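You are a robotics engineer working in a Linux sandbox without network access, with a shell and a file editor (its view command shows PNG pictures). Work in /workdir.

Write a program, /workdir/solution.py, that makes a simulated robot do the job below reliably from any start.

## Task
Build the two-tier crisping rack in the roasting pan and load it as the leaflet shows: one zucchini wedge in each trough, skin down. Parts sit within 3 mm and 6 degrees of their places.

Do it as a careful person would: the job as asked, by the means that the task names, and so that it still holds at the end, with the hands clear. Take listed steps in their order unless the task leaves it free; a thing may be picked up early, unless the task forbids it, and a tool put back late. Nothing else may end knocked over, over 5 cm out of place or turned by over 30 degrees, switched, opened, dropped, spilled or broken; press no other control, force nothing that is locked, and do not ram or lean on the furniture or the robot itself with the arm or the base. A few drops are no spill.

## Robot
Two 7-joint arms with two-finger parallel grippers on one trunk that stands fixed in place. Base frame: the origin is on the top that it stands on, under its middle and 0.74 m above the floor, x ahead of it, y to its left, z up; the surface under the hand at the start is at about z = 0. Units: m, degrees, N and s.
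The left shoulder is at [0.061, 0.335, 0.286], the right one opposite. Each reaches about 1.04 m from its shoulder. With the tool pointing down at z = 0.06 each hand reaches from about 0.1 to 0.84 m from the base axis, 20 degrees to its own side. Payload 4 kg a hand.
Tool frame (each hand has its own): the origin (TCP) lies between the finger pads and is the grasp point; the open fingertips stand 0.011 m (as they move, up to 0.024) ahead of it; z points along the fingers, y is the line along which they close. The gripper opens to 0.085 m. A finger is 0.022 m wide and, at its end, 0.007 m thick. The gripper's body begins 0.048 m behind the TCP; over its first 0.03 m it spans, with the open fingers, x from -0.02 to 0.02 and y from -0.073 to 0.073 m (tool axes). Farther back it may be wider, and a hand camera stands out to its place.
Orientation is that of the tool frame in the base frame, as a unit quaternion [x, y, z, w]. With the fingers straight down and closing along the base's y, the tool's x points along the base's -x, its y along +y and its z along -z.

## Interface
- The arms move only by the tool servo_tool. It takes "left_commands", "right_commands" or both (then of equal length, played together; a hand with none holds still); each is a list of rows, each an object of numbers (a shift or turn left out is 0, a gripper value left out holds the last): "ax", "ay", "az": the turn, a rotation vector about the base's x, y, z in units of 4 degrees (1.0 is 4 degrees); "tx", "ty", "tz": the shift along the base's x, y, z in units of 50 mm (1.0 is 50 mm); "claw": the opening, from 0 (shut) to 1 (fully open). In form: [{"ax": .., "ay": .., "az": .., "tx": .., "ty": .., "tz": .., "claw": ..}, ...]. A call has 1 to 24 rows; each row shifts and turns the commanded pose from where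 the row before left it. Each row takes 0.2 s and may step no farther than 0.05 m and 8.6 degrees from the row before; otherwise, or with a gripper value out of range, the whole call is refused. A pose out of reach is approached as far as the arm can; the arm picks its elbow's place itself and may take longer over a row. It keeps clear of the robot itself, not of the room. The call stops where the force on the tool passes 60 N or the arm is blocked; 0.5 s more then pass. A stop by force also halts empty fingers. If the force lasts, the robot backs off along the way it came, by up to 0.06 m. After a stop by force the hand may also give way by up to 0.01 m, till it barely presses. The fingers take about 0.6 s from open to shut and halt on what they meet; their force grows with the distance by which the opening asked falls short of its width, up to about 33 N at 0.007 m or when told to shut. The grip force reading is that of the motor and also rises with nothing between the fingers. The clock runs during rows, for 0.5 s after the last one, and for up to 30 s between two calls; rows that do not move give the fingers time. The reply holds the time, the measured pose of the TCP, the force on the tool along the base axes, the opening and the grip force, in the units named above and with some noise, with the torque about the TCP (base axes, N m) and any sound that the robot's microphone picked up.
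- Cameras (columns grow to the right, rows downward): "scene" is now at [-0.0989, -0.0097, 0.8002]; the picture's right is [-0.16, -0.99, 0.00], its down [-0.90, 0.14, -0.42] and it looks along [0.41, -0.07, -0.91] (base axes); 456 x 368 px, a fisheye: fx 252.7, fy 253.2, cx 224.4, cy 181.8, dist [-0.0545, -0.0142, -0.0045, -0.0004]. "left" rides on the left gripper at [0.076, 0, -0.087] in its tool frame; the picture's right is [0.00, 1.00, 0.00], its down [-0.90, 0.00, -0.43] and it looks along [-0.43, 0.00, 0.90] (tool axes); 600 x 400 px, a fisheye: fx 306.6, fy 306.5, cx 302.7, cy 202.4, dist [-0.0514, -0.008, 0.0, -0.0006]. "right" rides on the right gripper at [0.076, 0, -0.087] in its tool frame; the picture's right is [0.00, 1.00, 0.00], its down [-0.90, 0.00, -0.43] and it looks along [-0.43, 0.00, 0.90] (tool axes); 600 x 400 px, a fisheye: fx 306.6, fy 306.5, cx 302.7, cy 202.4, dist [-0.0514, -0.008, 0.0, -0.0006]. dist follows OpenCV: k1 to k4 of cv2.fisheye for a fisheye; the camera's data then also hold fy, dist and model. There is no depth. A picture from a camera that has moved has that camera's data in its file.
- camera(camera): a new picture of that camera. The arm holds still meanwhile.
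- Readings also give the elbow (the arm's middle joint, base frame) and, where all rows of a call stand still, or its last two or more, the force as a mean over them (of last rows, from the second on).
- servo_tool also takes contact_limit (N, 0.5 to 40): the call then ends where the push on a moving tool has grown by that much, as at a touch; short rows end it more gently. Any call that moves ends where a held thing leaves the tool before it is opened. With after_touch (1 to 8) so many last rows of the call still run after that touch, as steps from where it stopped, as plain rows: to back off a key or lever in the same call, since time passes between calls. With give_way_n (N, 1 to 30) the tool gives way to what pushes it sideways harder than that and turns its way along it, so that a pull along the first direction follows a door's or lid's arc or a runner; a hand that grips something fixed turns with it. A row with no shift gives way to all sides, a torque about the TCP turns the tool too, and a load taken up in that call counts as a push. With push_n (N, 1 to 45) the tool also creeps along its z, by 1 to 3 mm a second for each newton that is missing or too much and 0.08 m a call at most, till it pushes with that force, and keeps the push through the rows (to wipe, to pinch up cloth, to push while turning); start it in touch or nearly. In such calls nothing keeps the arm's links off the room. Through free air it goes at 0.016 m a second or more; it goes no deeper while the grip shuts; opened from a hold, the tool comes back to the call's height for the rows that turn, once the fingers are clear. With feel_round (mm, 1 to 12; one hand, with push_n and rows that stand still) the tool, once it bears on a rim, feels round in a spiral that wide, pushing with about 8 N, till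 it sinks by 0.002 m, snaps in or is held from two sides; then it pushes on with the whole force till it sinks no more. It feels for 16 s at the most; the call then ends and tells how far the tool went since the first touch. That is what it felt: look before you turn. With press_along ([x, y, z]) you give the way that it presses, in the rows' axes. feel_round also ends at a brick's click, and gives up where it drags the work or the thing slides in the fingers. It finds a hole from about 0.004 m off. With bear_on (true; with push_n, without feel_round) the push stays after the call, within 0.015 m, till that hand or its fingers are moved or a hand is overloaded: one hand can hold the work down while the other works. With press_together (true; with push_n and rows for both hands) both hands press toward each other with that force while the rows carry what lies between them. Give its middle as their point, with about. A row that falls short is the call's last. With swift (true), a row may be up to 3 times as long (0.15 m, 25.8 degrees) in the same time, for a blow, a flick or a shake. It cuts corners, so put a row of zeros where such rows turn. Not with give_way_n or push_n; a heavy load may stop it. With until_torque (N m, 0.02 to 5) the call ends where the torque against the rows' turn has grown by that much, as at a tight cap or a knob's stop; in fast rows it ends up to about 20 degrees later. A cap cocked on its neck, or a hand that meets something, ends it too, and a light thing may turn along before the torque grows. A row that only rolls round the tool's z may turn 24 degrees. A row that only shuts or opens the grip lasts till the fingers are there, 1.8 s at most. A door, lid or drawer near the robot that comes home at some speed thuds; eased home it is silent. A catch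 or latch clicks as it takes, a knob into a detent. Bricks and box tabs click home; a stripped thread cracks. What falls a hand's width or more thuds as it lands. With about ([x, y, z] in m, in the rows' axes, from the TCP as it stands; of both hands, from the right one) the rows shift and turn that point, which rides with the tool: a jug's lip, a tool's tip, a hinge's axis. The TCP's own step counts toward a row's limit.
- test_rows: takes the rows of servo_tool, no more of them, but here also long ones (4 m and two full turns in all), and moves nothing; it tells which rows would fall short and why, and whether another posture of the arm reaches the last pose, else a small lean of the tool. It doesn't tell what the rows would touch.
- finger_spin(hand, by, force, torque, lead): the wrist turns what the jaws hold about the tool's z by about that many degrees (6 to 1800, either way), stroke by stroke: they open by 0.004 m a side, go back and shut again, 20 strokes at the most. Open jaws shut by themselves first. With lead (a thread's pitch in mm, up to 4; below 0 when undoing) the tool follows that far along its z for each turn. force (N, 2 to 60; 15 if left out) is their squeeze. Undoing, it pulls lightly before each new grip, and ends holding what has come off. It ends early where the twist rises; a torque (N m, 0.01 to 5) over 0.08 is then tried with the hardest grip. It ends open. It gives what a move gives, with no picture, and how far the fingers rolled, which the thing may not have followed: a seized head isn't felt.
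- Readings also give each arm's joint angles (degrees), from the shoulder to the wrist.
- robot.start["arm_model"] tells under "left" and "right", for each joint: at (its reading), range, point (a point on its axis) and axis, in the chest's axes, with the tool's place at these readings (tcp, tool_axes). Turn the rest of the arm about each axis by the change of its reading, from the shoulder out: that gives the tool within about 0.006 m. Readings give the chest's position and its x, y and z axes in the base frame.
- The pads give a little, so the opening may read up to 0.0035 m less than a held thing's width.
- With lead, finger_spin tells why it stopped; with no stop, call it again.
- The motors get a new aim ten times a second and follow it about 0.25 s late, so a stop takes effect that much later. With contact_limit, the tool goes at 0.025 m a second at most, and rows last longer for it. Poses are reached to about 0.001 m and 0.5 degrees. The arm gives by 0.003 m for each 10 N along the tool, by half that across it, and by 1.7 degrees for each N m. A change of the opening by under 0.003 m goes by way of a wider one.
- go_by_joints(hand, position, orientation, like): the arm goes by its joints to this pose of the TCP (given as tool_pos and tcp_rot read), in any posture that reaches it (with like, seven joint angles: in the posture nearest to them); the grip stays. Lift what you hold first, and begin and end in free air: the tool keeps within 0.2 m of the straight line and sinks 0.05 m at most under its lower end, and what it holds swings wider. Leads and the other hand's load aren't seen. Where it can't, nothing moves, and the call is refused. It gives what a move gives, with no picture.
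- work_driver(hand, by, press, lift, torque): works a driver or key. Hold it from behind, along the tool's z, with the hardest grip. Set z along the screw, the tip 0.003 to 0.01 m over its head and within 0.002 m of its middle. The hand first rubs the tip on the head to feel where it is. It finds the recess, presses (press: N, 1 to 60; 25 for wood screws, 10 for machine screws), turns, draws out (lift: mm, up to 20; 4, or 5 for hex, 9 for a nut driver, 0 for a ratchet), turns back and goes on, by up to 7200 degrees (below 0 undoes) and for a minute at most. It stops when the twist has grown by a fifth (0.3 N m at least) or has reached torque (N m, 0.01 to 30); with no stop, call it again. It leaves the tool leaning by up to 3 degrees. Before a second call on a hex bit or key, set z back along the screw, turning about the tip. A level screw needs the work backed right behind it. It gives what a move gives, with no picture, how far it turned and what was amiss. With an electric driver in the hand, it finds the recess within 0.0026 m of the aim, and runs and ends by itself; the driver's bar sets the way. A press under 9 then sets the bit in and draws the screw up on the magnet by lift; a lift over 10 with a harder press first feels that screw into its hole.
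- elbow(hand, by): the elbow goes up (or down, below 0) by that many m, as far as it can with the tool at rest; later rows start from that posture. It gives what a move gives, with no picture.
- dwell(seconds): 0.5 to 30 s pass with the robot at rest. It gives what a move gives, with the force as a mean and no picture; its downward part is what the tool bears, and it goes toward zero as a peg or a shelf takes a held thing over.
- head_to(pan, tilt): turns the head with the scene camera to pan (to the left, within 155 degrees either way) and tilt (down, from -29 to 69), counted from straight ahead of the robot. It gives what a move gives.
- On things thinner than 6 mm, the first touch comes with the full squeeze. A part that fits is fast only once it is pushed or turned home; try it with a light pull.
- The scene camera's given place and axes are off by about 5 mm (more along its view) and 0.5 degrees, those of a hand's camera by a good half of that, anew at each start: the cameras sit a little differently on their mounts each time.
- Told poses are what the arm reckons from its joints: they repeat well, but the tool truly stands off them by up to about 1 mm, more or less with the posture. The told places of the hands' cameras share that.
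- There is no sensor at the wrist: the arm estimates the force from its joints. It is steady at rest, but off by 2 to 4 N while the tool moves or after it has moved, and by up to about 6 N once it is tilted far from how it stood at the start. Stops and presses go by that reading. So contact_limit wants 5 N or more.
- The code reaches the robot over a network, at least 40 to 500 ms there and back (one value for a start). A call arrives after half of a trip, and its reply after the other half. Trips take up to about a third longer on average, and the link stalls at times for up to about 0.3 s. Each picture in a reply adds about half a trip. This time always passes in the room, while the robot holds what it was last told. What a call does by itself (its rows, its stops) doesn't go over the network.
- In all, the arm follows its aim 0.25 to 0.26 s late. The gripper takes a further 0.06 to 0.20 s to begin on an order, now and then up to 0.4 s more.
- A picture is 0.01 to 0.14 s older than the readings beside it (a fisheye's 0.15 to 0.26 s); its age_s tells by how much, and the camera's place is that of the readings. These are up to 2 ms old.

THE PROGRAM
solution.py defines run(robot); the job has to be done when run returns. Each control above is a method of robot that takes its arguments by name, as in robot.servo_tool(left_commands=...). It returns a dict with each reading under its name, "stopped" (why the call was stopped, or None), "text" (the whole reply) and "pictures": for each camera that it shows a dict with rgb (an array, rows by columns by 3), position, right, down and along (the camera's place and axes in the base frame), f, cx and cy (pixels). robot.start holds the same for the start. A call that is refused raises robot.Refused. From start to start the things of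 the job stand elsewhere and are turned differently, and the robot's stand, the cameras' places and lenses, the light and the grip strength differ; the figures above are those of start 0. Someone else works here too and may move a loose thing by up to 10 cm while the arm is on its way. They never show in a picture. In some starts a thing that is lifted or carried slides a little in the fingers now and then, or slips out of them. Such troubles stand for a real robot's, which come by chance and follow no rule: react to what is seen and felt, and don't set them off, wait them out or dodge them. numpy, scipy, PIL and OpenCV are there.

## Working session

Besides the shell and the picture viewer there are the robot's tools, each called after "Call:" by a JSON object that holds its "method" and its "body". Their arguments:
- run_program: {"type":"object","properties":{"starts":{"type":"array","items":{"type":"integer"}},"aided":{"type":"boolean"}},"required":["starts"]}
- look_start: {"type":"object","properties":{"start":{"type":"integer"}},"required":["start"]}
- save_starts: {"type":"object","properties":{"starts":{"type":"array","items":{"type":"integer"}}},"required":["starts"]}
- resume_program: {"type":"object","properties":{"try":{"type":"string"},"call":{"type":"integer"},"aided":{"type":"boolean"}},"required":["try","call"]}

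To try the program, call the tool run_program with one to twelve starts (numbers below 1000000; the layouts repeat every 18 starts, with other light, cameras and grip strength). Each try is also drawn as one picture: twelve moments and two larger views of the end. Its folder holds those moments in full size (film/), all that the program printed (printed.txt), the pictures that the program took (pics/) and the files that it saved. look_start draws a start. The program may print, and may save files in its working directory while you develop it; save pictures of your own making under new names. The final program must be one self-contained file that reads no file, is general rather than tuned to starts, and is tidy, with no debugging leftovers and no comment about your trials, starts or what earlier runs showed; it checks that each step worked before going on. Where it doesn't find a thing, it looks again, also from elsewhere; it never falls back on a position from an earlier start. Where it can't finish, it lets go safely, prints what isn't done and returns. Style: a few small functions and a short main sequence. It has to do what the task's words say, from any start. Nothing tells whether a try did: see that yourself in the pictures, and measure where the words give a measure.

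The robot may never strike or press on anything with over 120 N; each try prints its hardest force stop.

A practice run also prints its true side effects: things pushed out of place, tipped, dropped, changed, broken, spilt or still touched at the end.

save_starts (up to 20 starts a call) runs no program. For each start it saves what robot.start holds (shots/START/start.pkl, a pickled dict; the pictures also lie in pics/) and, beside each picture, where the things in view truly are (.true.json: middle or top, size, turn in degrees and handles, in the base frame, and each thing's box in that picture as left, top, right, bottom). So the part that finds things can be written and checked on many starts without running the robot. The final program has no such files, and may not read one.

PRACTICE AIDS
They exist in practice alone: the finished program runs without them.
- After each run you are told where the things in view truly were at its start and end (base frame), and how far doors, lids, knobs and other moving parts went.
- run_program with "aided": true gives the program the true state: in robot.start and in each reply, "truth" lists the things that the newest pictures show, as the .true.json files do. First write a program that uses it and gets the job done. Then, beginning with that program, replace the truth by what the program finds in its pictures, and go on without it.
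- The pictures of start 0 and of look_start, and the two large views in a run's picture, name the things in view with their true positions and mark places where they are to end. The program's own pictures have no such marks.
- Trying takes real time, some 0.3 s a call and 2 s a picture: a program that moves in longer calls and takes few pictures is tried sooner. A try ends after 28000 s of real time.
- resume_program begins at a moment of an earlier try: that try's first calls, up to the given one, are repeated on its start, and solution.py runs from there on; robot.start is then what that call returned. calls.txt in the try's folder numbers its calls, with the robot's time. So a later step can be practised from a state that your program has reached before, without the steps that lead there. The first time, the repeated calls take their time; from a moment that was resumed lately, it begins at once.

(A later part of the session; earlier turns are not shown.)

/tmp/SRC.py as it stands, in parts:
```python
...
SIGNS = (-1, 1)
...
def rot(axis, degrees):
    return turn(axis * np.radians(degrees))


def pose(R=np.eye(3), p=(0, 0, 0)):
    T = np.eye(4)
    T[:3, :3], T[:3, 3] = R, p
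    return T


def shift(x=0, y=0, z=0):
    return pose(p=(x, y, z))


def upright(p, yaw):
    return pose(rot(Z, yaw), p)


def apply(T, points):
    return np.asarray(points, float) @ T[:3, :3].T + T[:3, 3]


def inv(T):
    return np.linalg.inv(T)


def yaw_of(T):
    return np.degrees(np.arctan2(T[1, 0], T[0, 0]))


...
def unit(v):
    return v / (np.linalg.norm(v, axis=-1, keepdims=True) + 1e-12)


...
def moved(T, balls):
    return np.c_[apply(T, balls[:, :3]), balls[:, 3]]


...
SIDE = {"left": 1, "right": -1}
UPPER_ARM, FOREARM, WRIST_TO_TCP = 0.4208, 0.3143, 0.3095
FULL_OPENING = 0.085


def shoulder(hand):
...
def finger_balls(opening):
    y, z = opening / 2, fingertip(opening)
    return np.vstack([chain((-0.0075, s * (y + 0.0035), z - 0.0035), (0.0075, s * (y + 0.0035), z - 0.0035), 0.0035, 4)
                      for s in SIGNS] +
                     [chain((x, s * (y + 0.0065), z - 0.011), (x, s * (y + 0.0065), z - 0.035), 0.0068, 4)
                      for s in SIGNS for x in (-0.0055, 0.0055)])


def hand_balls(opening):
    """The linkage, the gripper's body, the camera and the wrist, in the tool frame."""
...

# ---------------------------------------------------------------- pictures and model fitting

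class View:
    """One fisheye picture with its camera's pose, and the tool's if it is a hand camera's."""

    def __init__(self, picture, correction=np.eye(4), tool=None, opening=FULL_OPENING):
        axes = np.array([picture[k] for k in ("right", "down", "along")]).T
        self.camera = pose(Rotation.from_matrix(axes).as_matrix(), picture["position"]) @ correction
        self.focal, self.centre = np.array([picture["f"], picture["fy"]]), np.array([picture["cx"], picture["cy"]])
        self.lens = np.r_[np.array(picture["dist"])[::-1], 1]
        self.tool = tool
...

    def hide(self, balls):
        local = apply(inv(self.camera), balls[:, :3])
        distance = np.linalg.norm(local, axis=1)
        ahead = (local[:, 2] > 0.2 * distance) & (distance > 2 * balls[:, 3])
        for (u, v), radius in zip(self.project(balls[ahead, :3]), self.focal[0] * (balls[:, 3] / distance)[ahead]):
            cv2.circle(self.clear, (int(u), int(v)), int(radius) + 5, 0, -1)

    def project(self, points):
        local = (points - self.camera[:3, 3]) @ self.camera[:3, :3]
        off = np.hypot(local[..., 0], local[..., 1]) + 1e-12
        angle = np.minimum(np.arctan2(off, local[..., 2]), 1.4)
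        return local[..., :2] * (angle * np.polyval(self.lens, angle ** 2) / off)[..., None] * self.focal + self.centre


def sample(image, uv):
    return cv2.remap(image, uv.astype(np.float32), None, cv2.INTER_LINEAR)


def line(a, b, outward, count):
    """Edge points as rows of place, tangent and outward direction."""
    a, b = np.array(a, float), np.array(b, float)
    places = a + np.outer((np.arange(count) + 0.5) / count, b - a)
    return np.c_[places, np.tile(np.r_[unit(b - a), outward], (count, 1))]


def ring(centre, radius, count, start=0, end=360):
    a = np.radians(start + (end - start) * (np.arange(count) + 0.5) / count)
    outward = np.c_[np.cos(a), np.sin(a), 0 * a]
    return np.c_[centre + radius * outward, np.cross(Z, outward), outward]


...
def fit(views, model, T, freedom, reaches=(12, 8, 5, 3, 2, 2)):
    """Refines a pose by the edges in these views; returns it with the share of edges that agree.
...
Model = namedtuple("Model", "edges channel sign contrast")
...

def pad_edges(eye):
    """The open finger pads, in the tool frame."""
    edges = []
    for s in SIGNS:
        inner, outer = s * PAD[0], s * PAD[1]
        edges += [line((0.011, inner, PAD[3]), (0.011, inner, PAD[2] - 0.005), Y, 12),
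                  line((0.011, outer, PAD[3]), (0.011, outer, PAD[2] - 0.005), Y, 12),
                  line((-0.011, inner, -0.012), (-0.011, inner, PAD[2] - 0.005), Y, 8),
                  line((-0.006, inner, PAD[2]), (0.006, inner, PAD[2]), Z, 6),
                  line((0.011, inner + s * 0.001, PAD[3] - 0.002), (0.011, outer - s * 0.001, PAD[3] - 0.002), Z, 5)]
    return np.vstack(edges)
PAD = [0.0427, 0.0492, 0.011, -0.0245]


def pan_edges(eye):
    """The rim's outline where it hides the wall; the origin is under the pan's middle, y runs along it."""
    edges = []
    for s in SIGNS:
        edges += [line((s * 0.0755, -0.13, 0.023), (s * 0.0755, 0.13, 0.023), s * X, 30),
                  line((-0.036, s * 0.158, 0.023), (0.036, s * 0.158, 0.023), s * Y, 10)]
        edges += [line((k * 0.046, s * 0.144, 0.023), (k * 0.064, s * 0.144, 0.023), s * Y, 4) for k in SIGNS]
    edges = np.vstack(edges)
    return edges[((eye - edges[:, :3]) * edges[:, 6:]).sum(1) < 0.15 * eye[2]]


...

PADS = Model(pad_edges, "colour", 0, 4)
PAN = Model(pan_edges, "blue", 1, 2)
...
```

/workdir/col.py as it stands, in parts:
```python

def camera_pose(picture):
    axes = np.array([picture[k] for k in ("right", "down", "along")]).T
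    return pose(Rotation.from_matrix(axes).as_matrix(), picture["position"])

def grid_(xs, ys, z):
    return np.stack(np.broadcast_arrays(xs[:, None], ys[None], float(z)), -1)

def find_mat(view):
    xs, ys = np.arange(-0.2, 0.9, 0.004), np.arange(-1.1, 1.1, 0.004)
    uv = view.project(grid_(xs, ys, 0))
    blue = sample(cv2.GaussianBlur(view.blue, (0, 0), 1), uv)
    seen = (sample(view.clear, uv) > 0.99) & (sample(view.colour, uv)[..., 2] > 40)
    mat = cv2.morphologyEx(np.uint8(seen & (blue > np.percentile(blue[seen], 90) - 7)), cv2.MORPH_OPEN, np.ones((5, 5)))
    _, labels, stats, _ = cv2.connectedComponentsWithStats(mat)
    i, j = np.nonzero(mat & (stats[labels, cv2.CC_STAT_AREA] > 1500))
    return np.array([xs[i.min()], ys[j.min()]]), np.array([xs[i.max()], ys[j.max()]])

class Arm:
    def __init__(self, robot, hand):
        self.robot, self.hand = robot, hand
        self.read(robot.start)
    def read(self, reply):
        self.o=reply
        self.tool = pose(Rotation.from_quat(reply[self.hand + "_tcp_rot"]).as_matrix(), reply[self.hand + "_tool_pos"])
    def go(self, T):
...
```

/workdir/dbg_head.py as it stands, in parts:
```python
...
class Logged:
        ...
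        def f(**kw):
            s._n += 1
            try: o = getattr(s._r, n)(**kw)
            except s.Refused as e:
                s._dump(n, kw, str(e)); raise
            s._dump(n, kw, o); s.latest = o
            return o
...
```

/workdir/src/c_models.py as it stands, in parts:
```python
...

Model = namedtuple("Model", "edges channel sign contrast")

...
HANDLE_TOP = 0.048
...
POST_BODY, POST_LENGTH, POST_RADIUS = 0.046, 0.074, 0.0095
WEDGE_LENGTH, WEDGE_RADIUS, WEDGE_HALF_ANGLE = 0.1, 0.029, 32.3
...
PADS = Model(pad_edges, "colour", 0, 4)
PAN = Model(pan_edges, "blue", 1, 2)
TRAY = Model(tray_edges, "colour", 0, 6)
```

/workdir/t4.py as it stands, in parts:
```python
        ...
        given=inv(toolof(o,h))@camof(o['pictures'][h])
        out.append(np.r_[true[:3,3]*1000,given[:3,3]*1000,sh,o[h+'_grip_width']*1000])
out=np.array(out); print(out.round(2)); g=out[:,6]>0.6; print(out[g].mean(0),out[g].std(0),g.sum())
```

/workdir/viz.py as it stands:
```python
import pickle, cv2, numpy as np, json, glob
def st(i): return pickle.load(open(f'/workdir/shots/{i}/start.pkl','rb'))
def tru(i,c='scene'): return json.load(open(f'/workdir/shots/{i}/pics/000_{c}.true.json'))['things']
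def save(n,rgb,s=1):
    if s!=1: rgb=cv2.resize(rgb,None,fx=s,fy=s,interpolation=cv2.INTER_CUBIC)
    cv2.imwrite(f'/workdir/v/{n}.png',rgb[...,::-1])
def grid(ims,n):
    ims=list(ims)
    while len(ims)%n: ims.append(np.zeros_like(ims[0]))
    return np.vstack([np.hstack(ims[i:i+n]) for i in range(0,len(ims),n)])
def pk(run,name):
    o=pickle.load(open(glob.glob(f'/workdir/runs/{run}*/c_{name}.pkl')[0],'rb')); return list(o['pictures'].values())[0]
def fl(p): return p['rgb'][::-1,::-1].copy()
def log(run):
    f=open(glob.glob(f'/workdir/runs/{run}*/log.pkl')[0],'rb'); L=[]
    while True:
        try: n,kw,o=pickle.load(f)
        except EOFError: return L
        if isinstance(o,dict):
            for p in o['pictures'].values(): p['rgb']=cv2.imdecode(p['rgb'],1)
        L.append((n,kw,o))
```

```bash
cd /workdir && python - <<'E'
import re
s=open('src/b_view.py').read()
a=s.index('class View:'); b=s.index('    def hide(')
s=s[:a]+'''def camera_pose(picture):
    axes = np.array([picture[k] for k in ("right", "down", "along")]).T
    return pose(Rotation.from_matrix(axes).as_matrix(), picture["position"])


class View:
    """One fisheye picture with its camera's pose, its colour channels and a mask of the usable pixels."""

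    def __init__(self, picture, camera, gain=1.0):
        self.camera = camera
        self.focal, self.centre = np.array([picture["f"], picture["fy"]]), np.array([picture["cx"], picture["cy"]])
        self.lens = np.r_[np.array(picture["dist"])[::-1], 1]
        self.colour = cv2.GaussianBlur(np.float32(picture["rgb"] * gain), (0, 0), 0.7)
        r, g, b = cv2.split(self.colour)
        self.grey = (r + g + b) / 3
        self.green = 2 * g - r - b
        self.red = 100 * (r - g) / (r + g + 10)
        self.blue = 100 * (b - r) / (b + r + 10)
        height, width = g.shape
        self.clear = np.zeros(g.shape, np.float32)
        cv2.circle(self.clear, (width // 2, height // 2), int(0.49 * width), 1, -1)
        self.clear[:3] = self.clear[-3:] = 0

'''+s[b:]
open('src/b_view.py','w').write(s)
s=open('src/c_models.py').read()
a=s.index('def pad_edges'); b=s.index('def pan_edges')
s=s[:a]+'''def pad_edges(eye):
    """The outline of the open finger pads, in the tool's axes and counted from the hand camera."""
    edges = []
    for s in SIGNS:
        edges += [line((-0.0109, s * 0.0427, -0.018), (-0.0109, s * 0.0427, 0.007), -s * Y, 16),
                  line((-0.007, s * 0.0427, 0.0112), (0.007, s * 0.0427, 0.0112), -s * Y, 10),
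                  line((0.0087, s * 0.0437, 0.0112), (0.0087, s * 0.0482, 0.0112), Z, 6),
                  line((0.0109, s * 0.0492, 0.003), (0.0109, s * 0.0492, 0.007), s * Y, 4)]
    return np.vstack(edges) - np.r_[HAND_CAMERA, np.zeros(6)]


'''+s[b:]
s=s.replace('PADS = Model(pad_edges, "colour", 0, 4)','PADS = Model(pad_edges, "grey", 1, 3)')
open('src/c_models.py','w').write(s)
s=open('src/a_geom.py').read()
s=s.replace('FULL_OPENING = 0.085\n','FULL_OPENING = 0.085\nHAND_CAMERA = np.array([0.076, 0, -0.087])\n')
open('src/a_geom.py','w').write(s)
E
cat > src/d_find.py <<'E'


# ---------------------------------------------------------------- finding things

MAT_COLOUR = np.array([115, 145, 165])


def calibrate(pictures, mount):
    """A hand camera's true mount, from its own finger pads, and its colour gain, from the mat."""
    views = [View(picture, mount) for picture in pictures]
    colours, blue = (np.concatenate([getattr(v, k)[(v.clear > 0) & (v.grey > 50)] for v in views]) for k in ("colour", "blue"))
    gain = MAT_COLOUR / np.median(colours[blue > np.percentile(blue, 92) - 5], axis=0)
    view = View({**pictures[0], "rgb": np.max([picture["rgb"] for picture in pictures], axis=0)}, mount, gain)
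    grey, view.grey = view.grey, np.minimum(view.grey, 90)
    pads, _ = fit([view], PADS, pose(p=HAND_CAMERA), [0.004] * 3 + [0.3] * 3, (20, 14, 10, 6, 4))
    view.grey = grey
    pads, share = fit([view], PADS, pads, [0.004] * 3 + [0.2] * 3, (3, 2, 2))
    return pose(p=HAND_CAMERA) @ inv(pads) @ mount, gain, share
E
cat > dev.py <<'E'
import glob,sys,time,os
_src=''.join(open(f).read() for f in sorted(glob.glob('/workdir/src/[a-z]_*.py')))
open('/tmp/SRC.py','w').write(_src)
exec(compile(_src,'/tmp/SRC.py','exec'))
from viz import *
np.set_printoptions(precision=4,suppress=True,linewidth=170)
def toolof(o,h): return pose(Rotation.from_quat(o[h+'_tcp_rot']).as_matrix(),o[h+'_tool_pos'])
def shots(run):
    out=[]; 
    for i,(n,kw,o) in enumerate(log(run)):
        if not isinstance(o,dict): continue
        if 'left_tool_pos' in o: last=o
        if n=='camera':
            c=kw['camera']; out.append(dict(i=i,cam=c,pic=o['pictures'][c],tool=None if c=='scene' else toolof(last,c),w=last.get(c+'_grip_width',0.085),truth=o.get('truth',[]),t=last['t']))
    return out
def issurvey(s): return s['tool'] is not None and abs(s['tool'][2,3]-0.25)<0.003 and abs(s['tool'][0,3]-0.3)<0.003
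def load(run,only=issurvey,verbose=False):
    S=shots(run); V=[]
    for h in SIDE:
        Sh=[s for s in S if s['cam']==h and issurvey(s)][:8]
        mount,gain,share=calibrate([s['pic'] for s in Sh],inv(Sh[0]['tool'])@camera_pose(Sh[0]['pic']))
        if verbose: print(run,h,len(Sh),(mount[:3,3]*1000).round(1),gain.round(2),round(share,2))
        for s in S:
            if s['cam']==h and only(s):
                v=View(s['pic'],s['tool']@mount,gain); w=min(s['w'],0.0853)
                v.hide(moved(s['tool'],np.r_[finger_balls(w),hand_balls(w)])); v.shot=s; v.tool=s['tool']; v.hand=h; V.append(v)
    V.sort(key=lambda v:v.shot['i'])
    return V,S
RUNS=sorted([os.path.basename(p) for p in glob.glob('/workdir/runs/00[78]_*')],key=lambda r:int(r.split('start')[1])%18)
def draw(v,items,k=2,mask=True,crop=None):
    im=np.clip(v.colour,0,255).astype(np.uint8)
    if mask: im[...,0]=np.where(v.clear>0,im[...,0],np.minimum(255,im[...,0].astype(int)+50))
    im=cv2.resize(im,None,fx=k,fy=k,interpolation=cv2.INTER_CUBIC)
    for m,T in items:
        e=m.edges(apply(inv(T),v.camera[:3,3])); uv=v.project(apply(T,e[:,:3]))
        for p in uv: cv2.circle(im,tuple(np.round(((p+0.5)*k-0.5)*16).astype(int).tolist()),14,(255,0,255),-1,cv2.LINE_AA,4)
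    if crop is not None:
        c=((v.project(np.array(crop[0],float))+0.5)*k).astype(int); r=int(crop[1]*k)
        im=cv2.getRectSubPix(im,(2*r,2*r),(float(c[0]),float(c[1])))
    return im
def truths(S,name):
    d={}
    for s in S:
        if s['tool'] is not None and not issurvey(s): continue
        for t in s['truth']:
            if t['name']==name: d[tuple(t['centre'])]=t
    return list(d.values())
E
python - <<'E'
import os; os.chdir('/workdir')
from dev import *
ims=[]
for r in RUNS:
    V,S=load(r,verbose=True)
    for t in truths(S,'rack post'):
        c=np.array(t['centre']); vs=[v for v in V if sample(v.clear,v.project(c)[None,None])[0,0]>0.9]
        vs.sort(key=lambda v:np.linalg.norm(v.camera[:3,3]-c))
        for v in (vs+[V[0]]*2)[:2]: ims.append(draw(v,[],2,False,(c,32)))
save('a',grid(ims,16))
E
```

```text
007_start36 left 4 [ 75.7  -2.3 -84.8] [1.02 1.16 1.24] 1.0
007_start36 right 5 [ 73.2   1.  -83.8] [0.93 1.1  1.26] 1.0
007_start37 left 4 [ 72.8  -0.2 -88.9] [1.05 1.21 1.33] 1.0
007_start37 right 4 [ 77.8   0.5 -88.8] [1.04 1.14 1.21] 0.93
007_start38 left 5 [ 72.4   1.3 -81.2] [0.88 0.99 1.08] 1.0
007_start38 right 4 [ 72.8   2.5 -83.8] [0.94 1.08 1.18] 1.0
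007_start39 left 5 [ 78.6  -3.2 -81.2] [0.84 0.95 1.05] 1.0
007_start39 right 4 [ 75.6   0.7 -84.8] [0.84 0.96 1.09] 0.92
008_start40 left 6 [ 78.6  -1.2 -87.4] [1.05 1.12 1.16] 1.0
008_start40 right 2 [ 73.6   2.3 -87.3] [1.02 1.14 1.21] 0.76
007_start41 left 4 [ 75.8   0.  -89.9] [0.98 1.1  1.18] 1.0
007_start41 right 5 [ 75.5   0.2 -90.5] [1.11 1.22 1.29] 1.0
007_start42 left 3 [ 78.   -1.4 -83.2] [0.81 0.96 1.1 ] 1.0
007_start42 right 5 [ 75.7   1.8 -83.2] [0.85 0.98 1.12] 1.0
007_start43 left 5 [ 74.6  -2.3 -84.9] [0.89 0.96 1.02] 1.0
007_start43 right 4 [ 75.6  -0.6 -87.5] [0.84 0.9  0.95] 0.92
008_start44 left 6 [ 77.3  -0.1 -90.6] [1.19 1.35 1.48] 1.0
008_start44 right 2 [ 81.3  -1.5 -92.3] [1.05 1.2  1.29] 0.77
007_start45 left 4 [ 73.2   0.6 -84.8] [0.99 1.12 1.23] 1.0
007_start45 right 5 [ 77.2   1.7 -88.8] [1.   1.18 1.32] 1.0
008_start46 left 6 [ 79.9   1.  -87.4] [0.9  0.96 1.01] 1.0
008_start46 right 2 [ 78.3   0.8 -91.2] [0.93 1.03 1.13] 0.78
008_start47 left 6 [ 76.8  -0.2 -85.5] [1.   1.18 1.37] 1.0
008_start47 right 3 [ 78.   -0.6 -85.6] [1.   1.16 1.3 ] 0.89
007_start48 left 5 [ 77.7   0.7 -84.6] [0.89 1.03 1.17] 1.0
007_start48 right 4 [ 74.6   0.7 -81.3] [0.89 1.06 1.23] 0.89
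007_start49 left 4 [ 72.8   3.9 -83.2] [0.81 0.96 1.1 ] 1.0
007_start49 right 4 [ 75.7  -2.3 -88.1] [0.79 0.91 1.03] 0.9
007_start50 left 6 [ 72.9  -2.6 -81.1] [0.99 1.05 1.06] 1.0
007_start50 right 3 [ 79.1   0.6 -90. ] [0.92 1.   1.04] 0.89
007_start51 left 5 [ 73.5   1.1 -89. ] [0.82 0.91 0.97] 1.0
007_start51 right 4 [ 73.7  -3.2 -88.5] [0.96 1.07 1.15] 1.0
008_start52 left 5 [ 77.    0.  -88.4] [0.92 1.07 1.15] 1.0
008_start52 right 3 [ 78.    0.2 -88.2] [0.91 1.05 1.14] 0.88
008_start53 left 4 [ 75.5  -1.1 -86.1] [0.93 1.11 1.24] 1.0
008_start53 right 5 [ 71.6  -1.  -84.6] [0.98 1.11 1.2 ] 1.0
```

View /workdir/v/a.png

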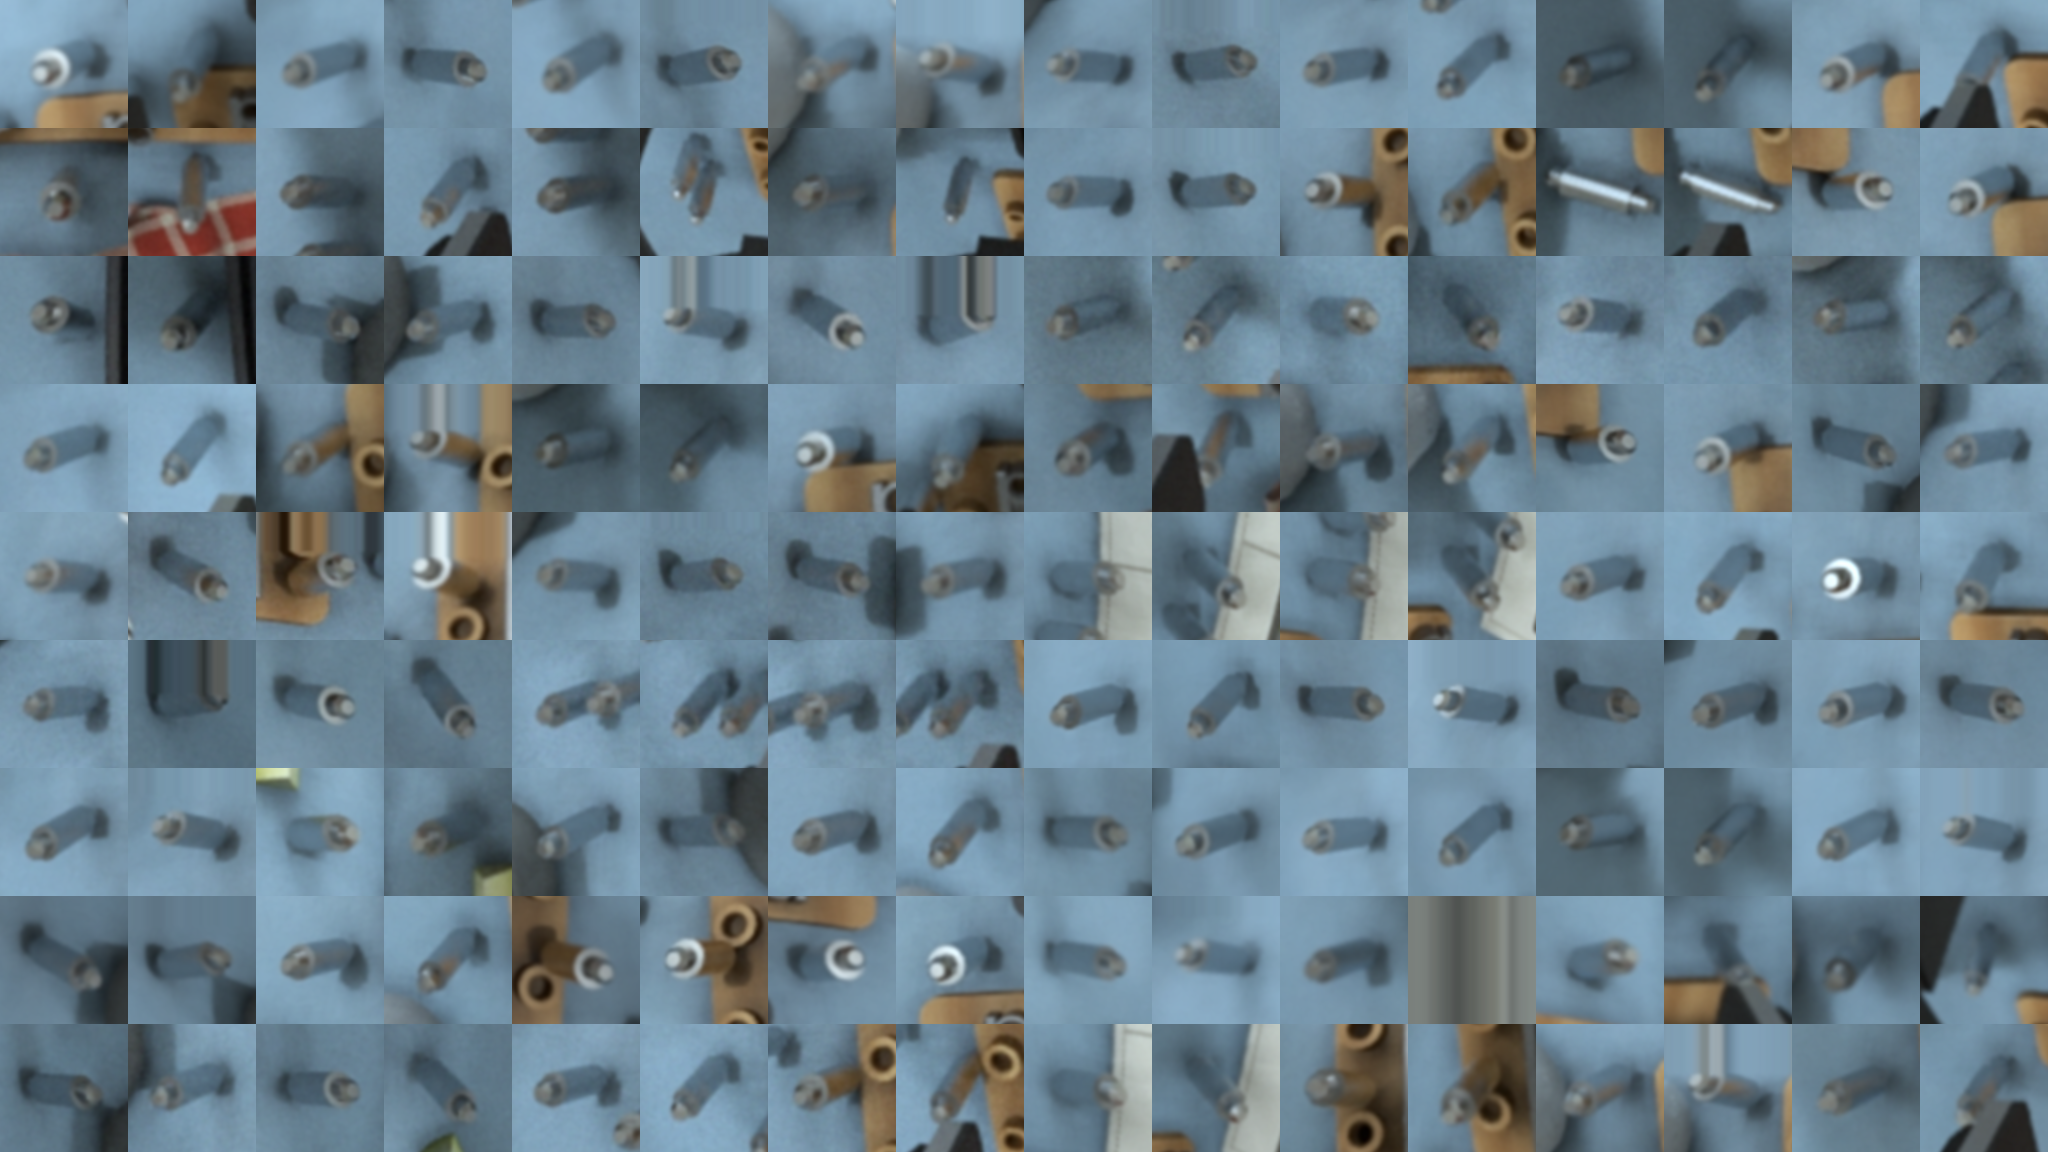

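```bash
cd /workdir && python - <<'E'
s=open('src/c_models.py').read()
a=s.index('PADS = Model')
s=s[:a]+'''def handle_edges(eye):
    """The top of a tray's red handle."""
    return np.vstack([line((-0.028, s * 0.006, HANDLE_TOP), (0.028, s * 0.006, HANDLE_TOP), s * Y, 12) for s in SIGNS] +
                     [line((s * 0.03, -0.005, HANDLE_TOP), (s * 0.03, 0.005, HANDLE_TOP), s * X, 6) for s in SIGNS])


def post_edges(eye):
    """What shows of a post's outline and shoulders; the origin is its middle, z runs along it."""
    facing, bearing = np.sign(eye[2]) or 1, np.degrees(np.arctan2(eye[1], eye[0]))
    shoulder, tip = facing * Z * POST_BODY / 2, facing * Z * POST_LENGTH / 2
    edges = [ring(shoulder, POST_RADIUS, 24), ring(tip, 0.0035, 8), ring(-shoulder, POST_RADIUS, 6, bearing - 70, bearing + 70)]
    for s, (radius, start, end, count) in product(SIGNS, ((POST_RADIUS, -0.02, 0.02, 12), (0.0055, 0.025, 0.033, 3),
                                                           (0.0055, -0.033, -0.025, 3))):
        if np.hypot(*eye[:2]) > 0.2 * abs(eye[2]):
            side = rot(Z, bearing + s * np.degrees(np.arccos(radius / np.hypot(*eye[:2])))) @ X
            edges.append(line(radius * side + start * Z, radius * side + end * Z, side, count))
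    edges = np.vstack(edges)
    rays = edges[:, None, :3] + unit(eye - edges[:, :3])[:, None] * np.arange(0.001, 0.07, 0.002)[:, None]
    radius = np.select([abs(rays[..., 2]) < POST_BODY / 2, abs(rays[..., 2]) < POST_LENGTH / 2], [POST_RADIUS, 0.0055])
    return edges[(np.hypot(rays[..., 0], rays[..., 1]) > radius - 0.0003).all(1)]


def wedge_edges(eye):
    """A wedge's outline; the origin is under its middle when the skin is down, x runs along it."""
    a = np.radians(np.linspace(-WEDGE_HALF_ANGLE, WEDGE_HALF_ANGLE, 5))
    corners = np.r_[WEDGE_RADIUS * np.c_[0 * a, np.sin(a), 1 - np.cos(a)], [WEDGE_RADIUS * Z]]
    following, half = np.roll(corners, -1, axis=0), X * WEDGE_LENGTH / 2
    normals = unit(np.cross(following - corners, X))
    facing = ((eye - corners) * normals).sum(1) > 0
    edges = []
    for k, (corner, after) in enumerate(zip(corners, following)):
        if facing[k] != facing[k - 1]:
            edges.append(line(corner - half, corner + half, unit(normals[k] + normals[k - 1]), 24))
        for s in SIGNS:
            if facing[k] != (s * eye[0] > half[0]):
                edges.append(line(corner + s * half, after + s * half, unit(normals[k] + s * X), 2 if k < 4 else 6))
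    return np.vstack(edges)


PADS = Model(pad_edges, "grey", 1, 3)
PAN = Model(pan_edges, "blue", 1, 2)
TRAY = Model(tray_edges, "colour", 0, 6)
HANDLE = Model(handle_edges, "red", -1, 3)
POST = Model(post_edges, "colour", 0, 3)
WEDGE = Model(wedge_edges, "green", -1, 5)
'''
open('src/c_models.py','w').write(s)
E
cat >> src/d_find.py <<'E'


def plane(area, z, cell):
    """A grid of points at one height over an area (lowest and highest x, y)."""
    xs, ys = (np.arange(low, high, cell) for low, high in np.transpose(area))
    return np.stack(np.broadcast_arrays(xs[:, None], ys[None], float(z)), -1)


def direction(x, y, sign):
    """An edge's direction as a complex number; without a sign, opposite directions count alike."""
    return sign * (x + 1j * y) if sign else (x + 1j * y) ** 2


def edge_map(views, model, points, cell):
    """The edge directions that the views agree on at these points."""
    total, count = np.zeros(points.shape[:2], np.complex64), np.full(points.shape[:2], 0.5, np.float32)
    for view in views:
        uv, ray = view.project(points), view.camera[:3, 3] - points
        weight = np.clip(4 * ray[..., 2] / np.linalg.norm(ray, axis=2) - 2.2, 0, 1) * (sample(view.clear, uv) > 0.99)
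        image = cv2.GaussianBlur(sample(getattr(view, model.channel), uv), (0, 0), model.blur / cell)
        slope = direction(*np.gradient(np.atleast_3d(image), axis=(0, 1)), model.sign).sum(2)
        faint = model.contrast if model.sign else model.contrast ** 2
        total, count = total + weight * slope / (abs(slope) + faint), count + weight
    return total / count


def search(views, model, area, poses, count):
    """The best few matches for the model's outline from above, anywhere in the area, in one of these poses."""
    cell, maps, scores = 1.5 * model.blur, {}, []
    for T in poses:
        edges = model.edges(apply(inv(T), (0, 0, 10)))
        places, outward = apply(T, edges[:, :3]), unit(edges[:, 6:] @ T[:2, :3].T)
        z = round(np.median(places[:, 2]), 3)
        points = plane(area, z, cell)
        if z not in maps:
            maps[z] = edge_map(views, model, points, cell)
        cells = np.int32(np.round(places[:, :2] / cell))
        middle = abs(cells).max()
        kernel = np.zeros((2 * middle + 1,) * 2, complex)
        np.add.at(kernel, tuple((cells + middle).T), direction(*outward.T, model.sign) / len(cells))
        scores.append(sum(cv2.filter2D(np.float32(part(maps[z])), -1, part(kernel).copy(), borderType=cv2.BORDER_CONSTANT)
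                          for part in (np.real, np.imag)))
    best, which = np.max(scores, axis=0), np.argmax(scores, axis=0)
    found = []
    for _ in range(count):
        i, j = np.unravel_index(best.argmax(), best.shape)
        found.append((shift(*points[i, j, :2]) @ poses[which[i, j]], float(best[i, j])))
        cv2.circle(best, (int(j), int(i)), int(0.018 / cell), -1, -1)
    return found
E
sed -i 's/"edges channel sign contrast")/"edges channel sign contrast blur", defaults=[0.001])/; s/PAN = Model(pan_edges, "blue", 1, 2)/PAN = Model(pan_edges, "blue", 1, 2, 0.003)/; s/HANDLE = Model(handle_edges, "red", -1, 3)/HANDLE = Model(handle_edges, "red", -1, 3, 0.0015)/; s/WEDGE = Model(wedge_edges, "green", -1, 5)/WEDGE = Model(wedge_edges, "green", -1, 5, 0.0025)/' src/c_models.py
cat > t7.py <<'E'
from dev import *
ims=[]
for r in RUNS:
    V,S=load(r); y0=truths(S,'trough tray')[0]['centre'][1]+0.325
    area=[(0.03,y0-0.68),(0.56,y0+0.68)]; t0=time.time()
    C=search(V,POST,area,[shift(z=0.037),shift(z=0.049)],25); t1=time.time()
    tr=np.array([t['centre'] for t in truths(S,'rack post') if t['tilt']<10])
    o=[]
    for T,sc in C:
        T2,sh=fit(V,POST,T,[0.002,0.002,0.003,0.1,0.1,0.01],(3,2,2))
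        d=np.linalg.norm(tr-T2[:3,3],axis=1).min()
        o.append((d<0.01,sc,sh,d,T2))
    print(r,len(tr),'T:',' '.join('%.2f/%.2f/%.1f'%(sc,sh,d*1000) for k,sc,sh,d,_ in o if k),' F:',' '.join('%.2f/%.2f(%.2f,%.2f)'%(sc,sh,T[0,3],T[1,3]-y0) for k,sc,sh,d,T in sorted([x for x in o if not x[0]],key=lambda x:-x[1])[:3]),'%.1f %.1f'%(t1-t0,time.time()-t1))
E
python t7.py
```

```text
007_start36 4 T: 0.46/0.68/3.0 0.43/0.71/2.6  F: 0.41/0.43(0.32,-0.19) 0.40/0.36(0.24,-0.19) 0.40/0.35(0.21,-0.37) 0.8 0.5
007_start37 4 T: 0.47/0.80/3.3 0.42/0.87/2.6 0.37/0.82/3.0  F: 0.43/0.52(0.32,-0.19) 0.39/0.16(0.15,-0.05) 0.37/0.37(0.43,-0.32) 0.6 0.4
007_start38 4 T: 0.33/0.73/0.9  F: 0.49/0.51(0.32,-0.21) 0.49/0.35(0.21,-0.34) 0.45/0.39(0.21,-0.28) 0.7 0.4
007_start39 3 T: 0.47/0.84/0.7 0.44/0.86/0.8 0.36/0.79/0.6  F: 0.45/0.47(0.24,-0.20) 0.41/0.39(0.33,-0.59) 0.39/0.52(0.32,-0.19) 0.7 0.4
008_start40 4 T: 0.43/0.93/0.7 0.39/0.84/0.8 0.33/0.81/1.2  F: 0.62/0.47(0.20,-0.35) 0.62/0.55(0.21,-0.29) 0.60/0.66(0.21,-0.24) 0.6 0.3
007_start41 4 T: 0.41/0.76/3.2 0.30/0.81/3.0  F: 0.46/0.51(0.15,-0.09) 0.38/0.49(0.44,-0.21) 0.37/0.40(0.28,0.27) 0.6 0.4
007_start42 4 T: 0.42/0.83/1.4 0.38/0.79/1.1  F: 0.39/0.41(0.31,0.21) 0.39/0.35(0.44,-0.19) 0.39/0.45(0.21,-0.22) 0.6 0.4
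007_start43 4 T: 0.55/0.85/2.3 0.43/0.84/2.0 0.37/0.67/1.5  F: 0.44/0.48(0.24,-0.20) 0.41/0.40(0.36,-0.19) 0.40/0.55(0.32,-0.20) 0.7 0.4
008_start44 4 T: 0.46/0.81/0.4 0.43/0.62/1.1 0.43/0.88/0.8 0.38/0.63/3.5  F: 0.62/0.43(0.17,-0.25) 0.61/0.53(0.21,-0.24) 0.59/0.49(0.20,-0.29) 0.6 0.3
007_start45 4 T: 0.45/0.83/2.7 0.45/0.82/1.4 0.36/0.78/1.7 0.36/0.83/1.5  F: 0.39/0.47(0.32,-0.19) 0.36/0.44(0.24,-0.20) 0.36/0.30(0.21,-0.40) 0.7 0.4
008_start46 4 T: 0.47/0.88/1.6 0.38/0.69/1.4 0.33/0.75/1.3 0.31/0.78/1.8  F: 0.58/0.41(0.21,-0.24) 0.57/0.47(0.21,-0.29) 0.51/0.42(0.21,-0.34) 0.6 0.4
008_start47 4 T: 0.43/0.84/1.5 0.40/0.86/1.4 0.38/0.87/1.8  F: 0.44/0.34(0.21,-0.29) 0.42/0.40(0.24,-0.20) 0.41/0.42(0.21,-0.24) 0.7 0.4
007_start48 4 T: 0.47/0.81/0.5 0.44/0.80/0.8 0.37/0.89/1.0  F: 0.50/0.45(0.24,-0.20) 0.48/0.23(0.17,-0.19) 0.46/0.40(0.44,-0.19) 0.6 0.4
007_start49 4 T: 0.53/0.45/4.1 0.44/0.86/1.2 0.43/0.88/1.0  F: 0.44/0.18(0.16,-0.02) 0.42/0.19(0.15,-0.19) 0.41/0.53(0.32,-0.19) 0.6 0.4
007_start50 4 T: 0.52/0.90/1.3 0.45/0.48/3.6 0.43/0.86/1.4 0.37/0.83/1.5  F: 0.52/0.42(0.21,-0.24) 0.47/0.26(0.24,-0.15) 0.46/0.24(0.15,-0.22) 0.6 0.4
007_start51 4 T: 0.40/0.66/2.1 0.39/0.71/0.6  F: 0.51/0.40(0.32,-0.20) 0.51/0.38(0.21,-0.33) 0.47/0.32(0.44,-0.20) 0.6 0.4
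008_start52 4 T: 0.43/0.80/2.0 0.41/0.79/1.7 0.40/0.84/2.4  F: 0.55/0.46(0.32,-0.19) 0.48/0.45(0.24,-0.19) 0.48/0.32(0.15,-0.15) 0.6 0.4
008_start53 4 T: 0.32/0.71/0.5  F: 0.38/0.33(0.54,-0.02) 0.37/0.42(0.43,-0.32) 0.37/0.59(0.32,-0.20) 0.6 0.4
```

```bash
cd /workdir && python - <<'E'
s=open('src/b_view.py').read()
s=s.replace('''        height, width = g.shape
''','''        self.tint = np.minimum(abs(self.blue), 25)
        height, width = g.shape
''')
open('src/b_view.py','w').write(s)
E
cat > t7.py <<'E'
from dev import *
D={r:load(r) for r in RUNS}
for rad,con,blur in [(0.0095,1,0.001),(0.0095,2,0.001),(0.009,1,0.0015),(0.0095,2,0.0015),(0.0095,0.5,0.0015)]:
  CAP=Model(lambda eye:ring(Z*0.023,rad,24),'tint',1,con,blur); ranks=[]; marg=[]
  for r in RUNS:
    V,S=D[r]; y0=truths(S,'trough tray')[0]['centre'][1]+0.325
    area=[(0.03,y0-0.68),(0.56,y0+0.68)]; t0=time.time()
    C=search(V,CAP,area,[shift(z=0.037),shift(z=0.049)],60); t1=time.time()
    tr=np.array([t['centre'] for t in truths(S,'rack post') if t['tilt']<10])
    P=np.array([T[:3,3] for T,_ in C]); d=cdist(tr,P)
    rk=np.where(d.min(1)<0.014,d.argmin(1),99); ranks.append(sorted(rk.tolist()))
  print(rad,con,blur,ranks)
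E
python t7.py
```

```text
0.0095 1 0.001 [[0, 1, 2, 3], [0, 1, 2, 3], [0, 1, 2, 3], [0, 1, 2], [0, 1, 2, 35], [0, 1, 2, 3], [0, 1, 2, 3], [0, 1, 2, 3], [0, 1, 3, 50], [0, 1, 8, 99], [0, 1, 2, 3], [0, 1, 2, 3], [0, 1, 2, 3], [0, 1, 2, 3], [0, 1, 2, 3], [0, 1, 2, 3], [0, 2, 3, 99], [0, 1, 2, 20]]
0.0095 2 0.001 [[0, 1, 2, 3], [0, 1, 2, 3], [0, 1, 2, 3], [0, 1, 2], [0, 1, 2, 99], [0, 1, 2, 3], [0, 1, 2, 3], [0, 1, 2, 3], [0, 1, 3, 99], [0, 1, 5, 99], [0, 1, 2, 3], [0, 1, 2, 3], [0, 1, 2, 3], [0, 1, 2, 3], [0, 1, 2, 3], [0, 1, 2, 3], [0, 2, 3, 99], [0, 1, 2, 11]]
0.009 1 0.0015 [[0, 1, 2, 3], [0, 1, 2, 3], [0, 1, 2, 3], [0, 1, 2], [0, 1, 2, 19], [0, 1, 2, 3], [0, 1, 2, 3], [0, 1, 2, 3], [0, 2, 3, 11], [0, 1, 27, 99], [0, 1, 2, 3], [0, 1, 2, 3], [0, 1, 2, 3], [1, 2, 3, 29], [0, 1, 2, 3], [0, 1, 3, 17], [0, 2, 3, 27], [0, 1, 2, 99]]
0.0095 2 0.0015 [[0, 1, 2, 3], [0, 1, 2, 3], [0, 1, 2, 3], [0, 1, 2], [0, 1, 2, 3], [0, 1, 2, 3], [0, 1, 2, 3], [0, 1, 2, 3], [0, 1, 2, 3], [0, 1, 23, 99], [0, 1, 2, 3], [0, 1, 2, 3], [0, 1, 2, 3], [0, 1, 2, 3], [0, 1, 2, 3], [0, 1, 2, 48], [0, 1, 2, 3], [0, 1, 2, 54]]
0.0095 0.5 0.0015 [[0, 1, 2, 3], [0, 1, 2, 3], [0, 1, 2, 3], [0, 1, 2], [0, 1, 2, 3], [0, 1, 2, 3], [0, 1, 2, 3], [0, 1, 2, 3], [0, 1, 2, 3], [0, 1, 57, 99], [0, 1, 2, 3], [0, 1, 2, 3], [0, 1, 2, 3], [0, 1, 2, 3], [0, 1, 2, 3], [0, 1, 2, 20], [0, 1, 2, 3], [0, 1, 2, 99]]
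```

```bash
cd /workdir && cat > t8.py <<'E'
from dev import *
def wedge_truth(t): return np.array(t['centre'])
for r in RUNS:
    V,S=load(r); y0=truths(S,'trough tray')[0]['centre'][1]+0.325
    area=[(0.03,y0-0.68),(0.58,y0+0.68)]; t0=time.time()
    C=search(V,PAN,area,[upright((0,0,0),a) for a in range(-90,90,3)],2); t=truths(S,'roasting pan')[0]
    T,sh=fit(V,PAN,C[0][0],[0.005,0.005,0.0005,0.05,0.05,2],(6,4,3,2,2))
    o='pan %.2f sh %.2f %s %.1f |'%(C[0][1],sh,((T[:3,3]-t['centre']+[0,0,0.012])*1000).round(1),yaw_of(T)-t['yaw']-90)
    C=search(V,HANDLE,area,[upright((0,0,z),a) for a in range(-90,90,5) for z in(0.002,0.012)],6)
    for T,sc in C:
        T,_=fit(V,HANDLE,T,[0.003,0.003,0.004,0.05,0.05,3],(5,3,2))
        T,sh=fit(V,TRAY,T,[0.002,0.002,0.003,0.5,0.5,2],(5,3,2,2))
        o+=' %.2f/%.2f'%(sc,sh)+(str(((T[:3,3]-[0,y0-0.325,0])*1000).round(1)) if sh>0.5 else '')
    print(r,o)
    t1=time.time()
    C=search(V,WEDGE,area,[upright((0,0,z),a) for a in range(0,180,10) for z in(0.002,0.016)],24)
    W=truths(S,'zucchini wedge'); tr=np.array([t['centre'] for t in W]); o=[]
    for T,sc in C:
        T2,sh=fit(V,WEDGE,T,[0.006,0.004,0.008,8,10,6],(10,8,5,3,2,2))
        d=np.linalg.norm(tr-apply(T2,Z*0.0145),axis=1); o.append((d.argmin() if d.min()<0.012 else -1,sc,sh,d.min(),T2))
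    best={}
    for x in o:
        if x[0]>=0 and (x[0] not in best or x[2]>best[x[0]][2]): best[x[0]]=x
    print('    ',len(best),len(W),' '.join('%.2f/%.2f/%.1f/%.0f'%(sc,sh,d*1000,np.degrees(np.arccos(T[2,2]))-W[k]['tilt']) for k,sc,sh,d,T in best.values()),' F:',' '.join('%.2f/%.2f'%(x[1],x[2]) for x in sorted([x for x in o if x[0]<0],key=lambda x:-x[2])[:2]),'%.1f %.1f'%(t1-t0,time.time()-t1))
E
python t8.py
```

```text
007_start36 pan 0.59 sh 0.69 [ 0.2  0.4 -0.3] -0.5 | 0.35/0.22 0.35/0.18 0.35/0.27 0.35/0.21 0.35/0.29 0.34/0.18
     0 8   F: 0.31/0.25 0.31/0.24 1.8 1.0
007_start37 pan 0.58 sh 0.70 [-0.8 -2.  -0.2] -0.7 | 0.36/0.27 0.36/0.28 0.35/0.30 0.35/0.25 0.35/0.20 0.35/0.15
     0 8   F: 0.44/0.27 0.48/0.21 1.7 1.0
007_start38 pan 0.56 sh 0.60 [ 0.5 -0.1 -0.3] -0.3 | 0.35/0.30 0.34/0.28 0.33/0.30 0.32/0.24 0.32/0.24 0.32/0.21
     0 8   F: 0.42/0.30 0.42/0.25 1.8 1.0
007_start39 pan 0.58 sh 0.76 [ 0.2  1.  -0.3] -0.1 | 0.36/0.31 0.35/0.23 0.35/0.30 0.35/0.31 0.35/0.27 0.35/0.29
     0 8   F: 0.44/0.20 0.33/0.19 1.7 1.1
008_start40 pan 0.56 sh 0.71 [ 0.3 -1.7 -0.2] 0.0 | 0.38/0.31 0.37/0.40 0.37/0.27 0.37/0.29 0.36/0.31 0.36/0.36
     0 8   F: 0.34/0.33 0.35/0.29 1.7 0.9
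007_start41 pan 0.57 sh 0.51 [-0.8  4.  -0.2] -0.3 | 0.37/0.32 0.37/0.24 0.36/0.38 0.36/0.32 0.36/0.34 0.36/0.23
     0 8   F: 0.48/0.24 0.34/0.23 1.7 1.0
007_start42 pan 0.59 sh 0.82 [-0.6  1.  -0.4] -0.1 | 0.36/0.23 0.35/0.20 0.35/0.23 0.35/0.27 0.35/0.30 0.35/0.29
     0 8   F: 0.45/0.32 0.33/0.31 1.7 1.0
007_start43 pan 0.58 sh 0.69 [ 0.  -2.8 -0.3] -0.2 | 0.35/0.39 0.35/0.35 0.35/0.30 0.35/0.19 0.35/0.34 0.34/0.28
     0 8   F: 0.32/0.24 0.44/0.19 1.7 1.1
008_start44 pan 0.59 sh 0.76 [ 0.5 -1.9 -0.2] 0.3 | 0.38/0.29 0.37/0.30 0.37/0.31 0.37/0.40 0.37/0.19 0.36/0.29
     0 8   F: 0.47/0.26 0.35/0.24 1.7 0.8
007_start45 pan 0.59 sh 0.64 [-0.9 -0.8 -0.2] -0.2 | 0.36/0.34 0.36/0.26 0.36/0.24 0.36/0.20 0.36/0.28 0.36/0.24
     0 8   F: 0.33/0.30 0.43/0.29 1.7 1.0
008_start46 pan 0.55 sh 0.68 [ 0.9 -0.5 -0.4] -0.4 | 0.37/0.33 0.37/0.34 0.37/0.35 0.36/0.30 0.36/0.26 0.34/0.32
     0 8   F: 0.36/0.28 0.48/0.26 1.7 0.9
008_start47 pan 0.60 sh 0.75 [ 0.9 -3.3 -0.2] 0.4 | 0.39/0.33 0.39/0.26 0.39/0.35 0.38/0.32 0.37/0.19 0.37/0.36
     0 8   F: 0.35/0.29 0.45/0.26 1.7 1.0
007_start48 pan 0.60 sh 0.81 [ 0.2  0.8 -0.3] -0.3 | 0.36/0.37 0.36/0.24 0.36/0.29 0.35/0.23 0.35/0.32 0.35/0.26
     0 8   F: 0.44/0.25 0.36/0.24 1.8 1.0
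007_start49 pan 0.56 sh 0.74 [-0.6  0.2 -0.3] -0.2 | 0.35/0.20 0.35/0.22 0.35/0.21 0.35/0.27 0.35/0.23 0.35/0.27
     0 8   F: 0.42/0.25 0.33/0.23 1.7 1.0
007_start50 pan 0.57 sh 0.57 [-0.3  0.7 -0.2] 0.2 | 0.39/0.30 0.39/0.28 0.38/0.32 0.38/0.33 0.37/0.34 0.36/0.29
     0 8   F: 0.34/0.31 0.47/0.28 1.7 1.0
007_start51 pan 0.54 sh 0.39 [ 0.4 -0.9  0. ] -0.4 | 0.34/0.20 0.34/0.20 0.32/0.11 0.32/0.13 0.32/0.20 0.32/0.14
     0 8   F: 0.44/0.25 0.43/0.19 1.7 1.0
008_start52 pan 0.56 sh 0.58 [-0.4 -2.  -0.1] -0.3 | 0.36/0.33 0.35/0.29 0.35/0.30 0.35/0.23 0.35/0.32 0.35/0.31
     0 8   F: 0.32/0.33 0.46/0.29 1.7 0.9
008_start53 pan 0.56 sh 0.79 [-0.1 -1.7 -0.6] -0.2 | 0.36/0.21 0.36/0.30 0.35/0.26 0.35/0.21 0.35/0.31 0.35/0.25
     0 8   F: 0.33/0.31 0.34/0.27 1.7 1.0
```

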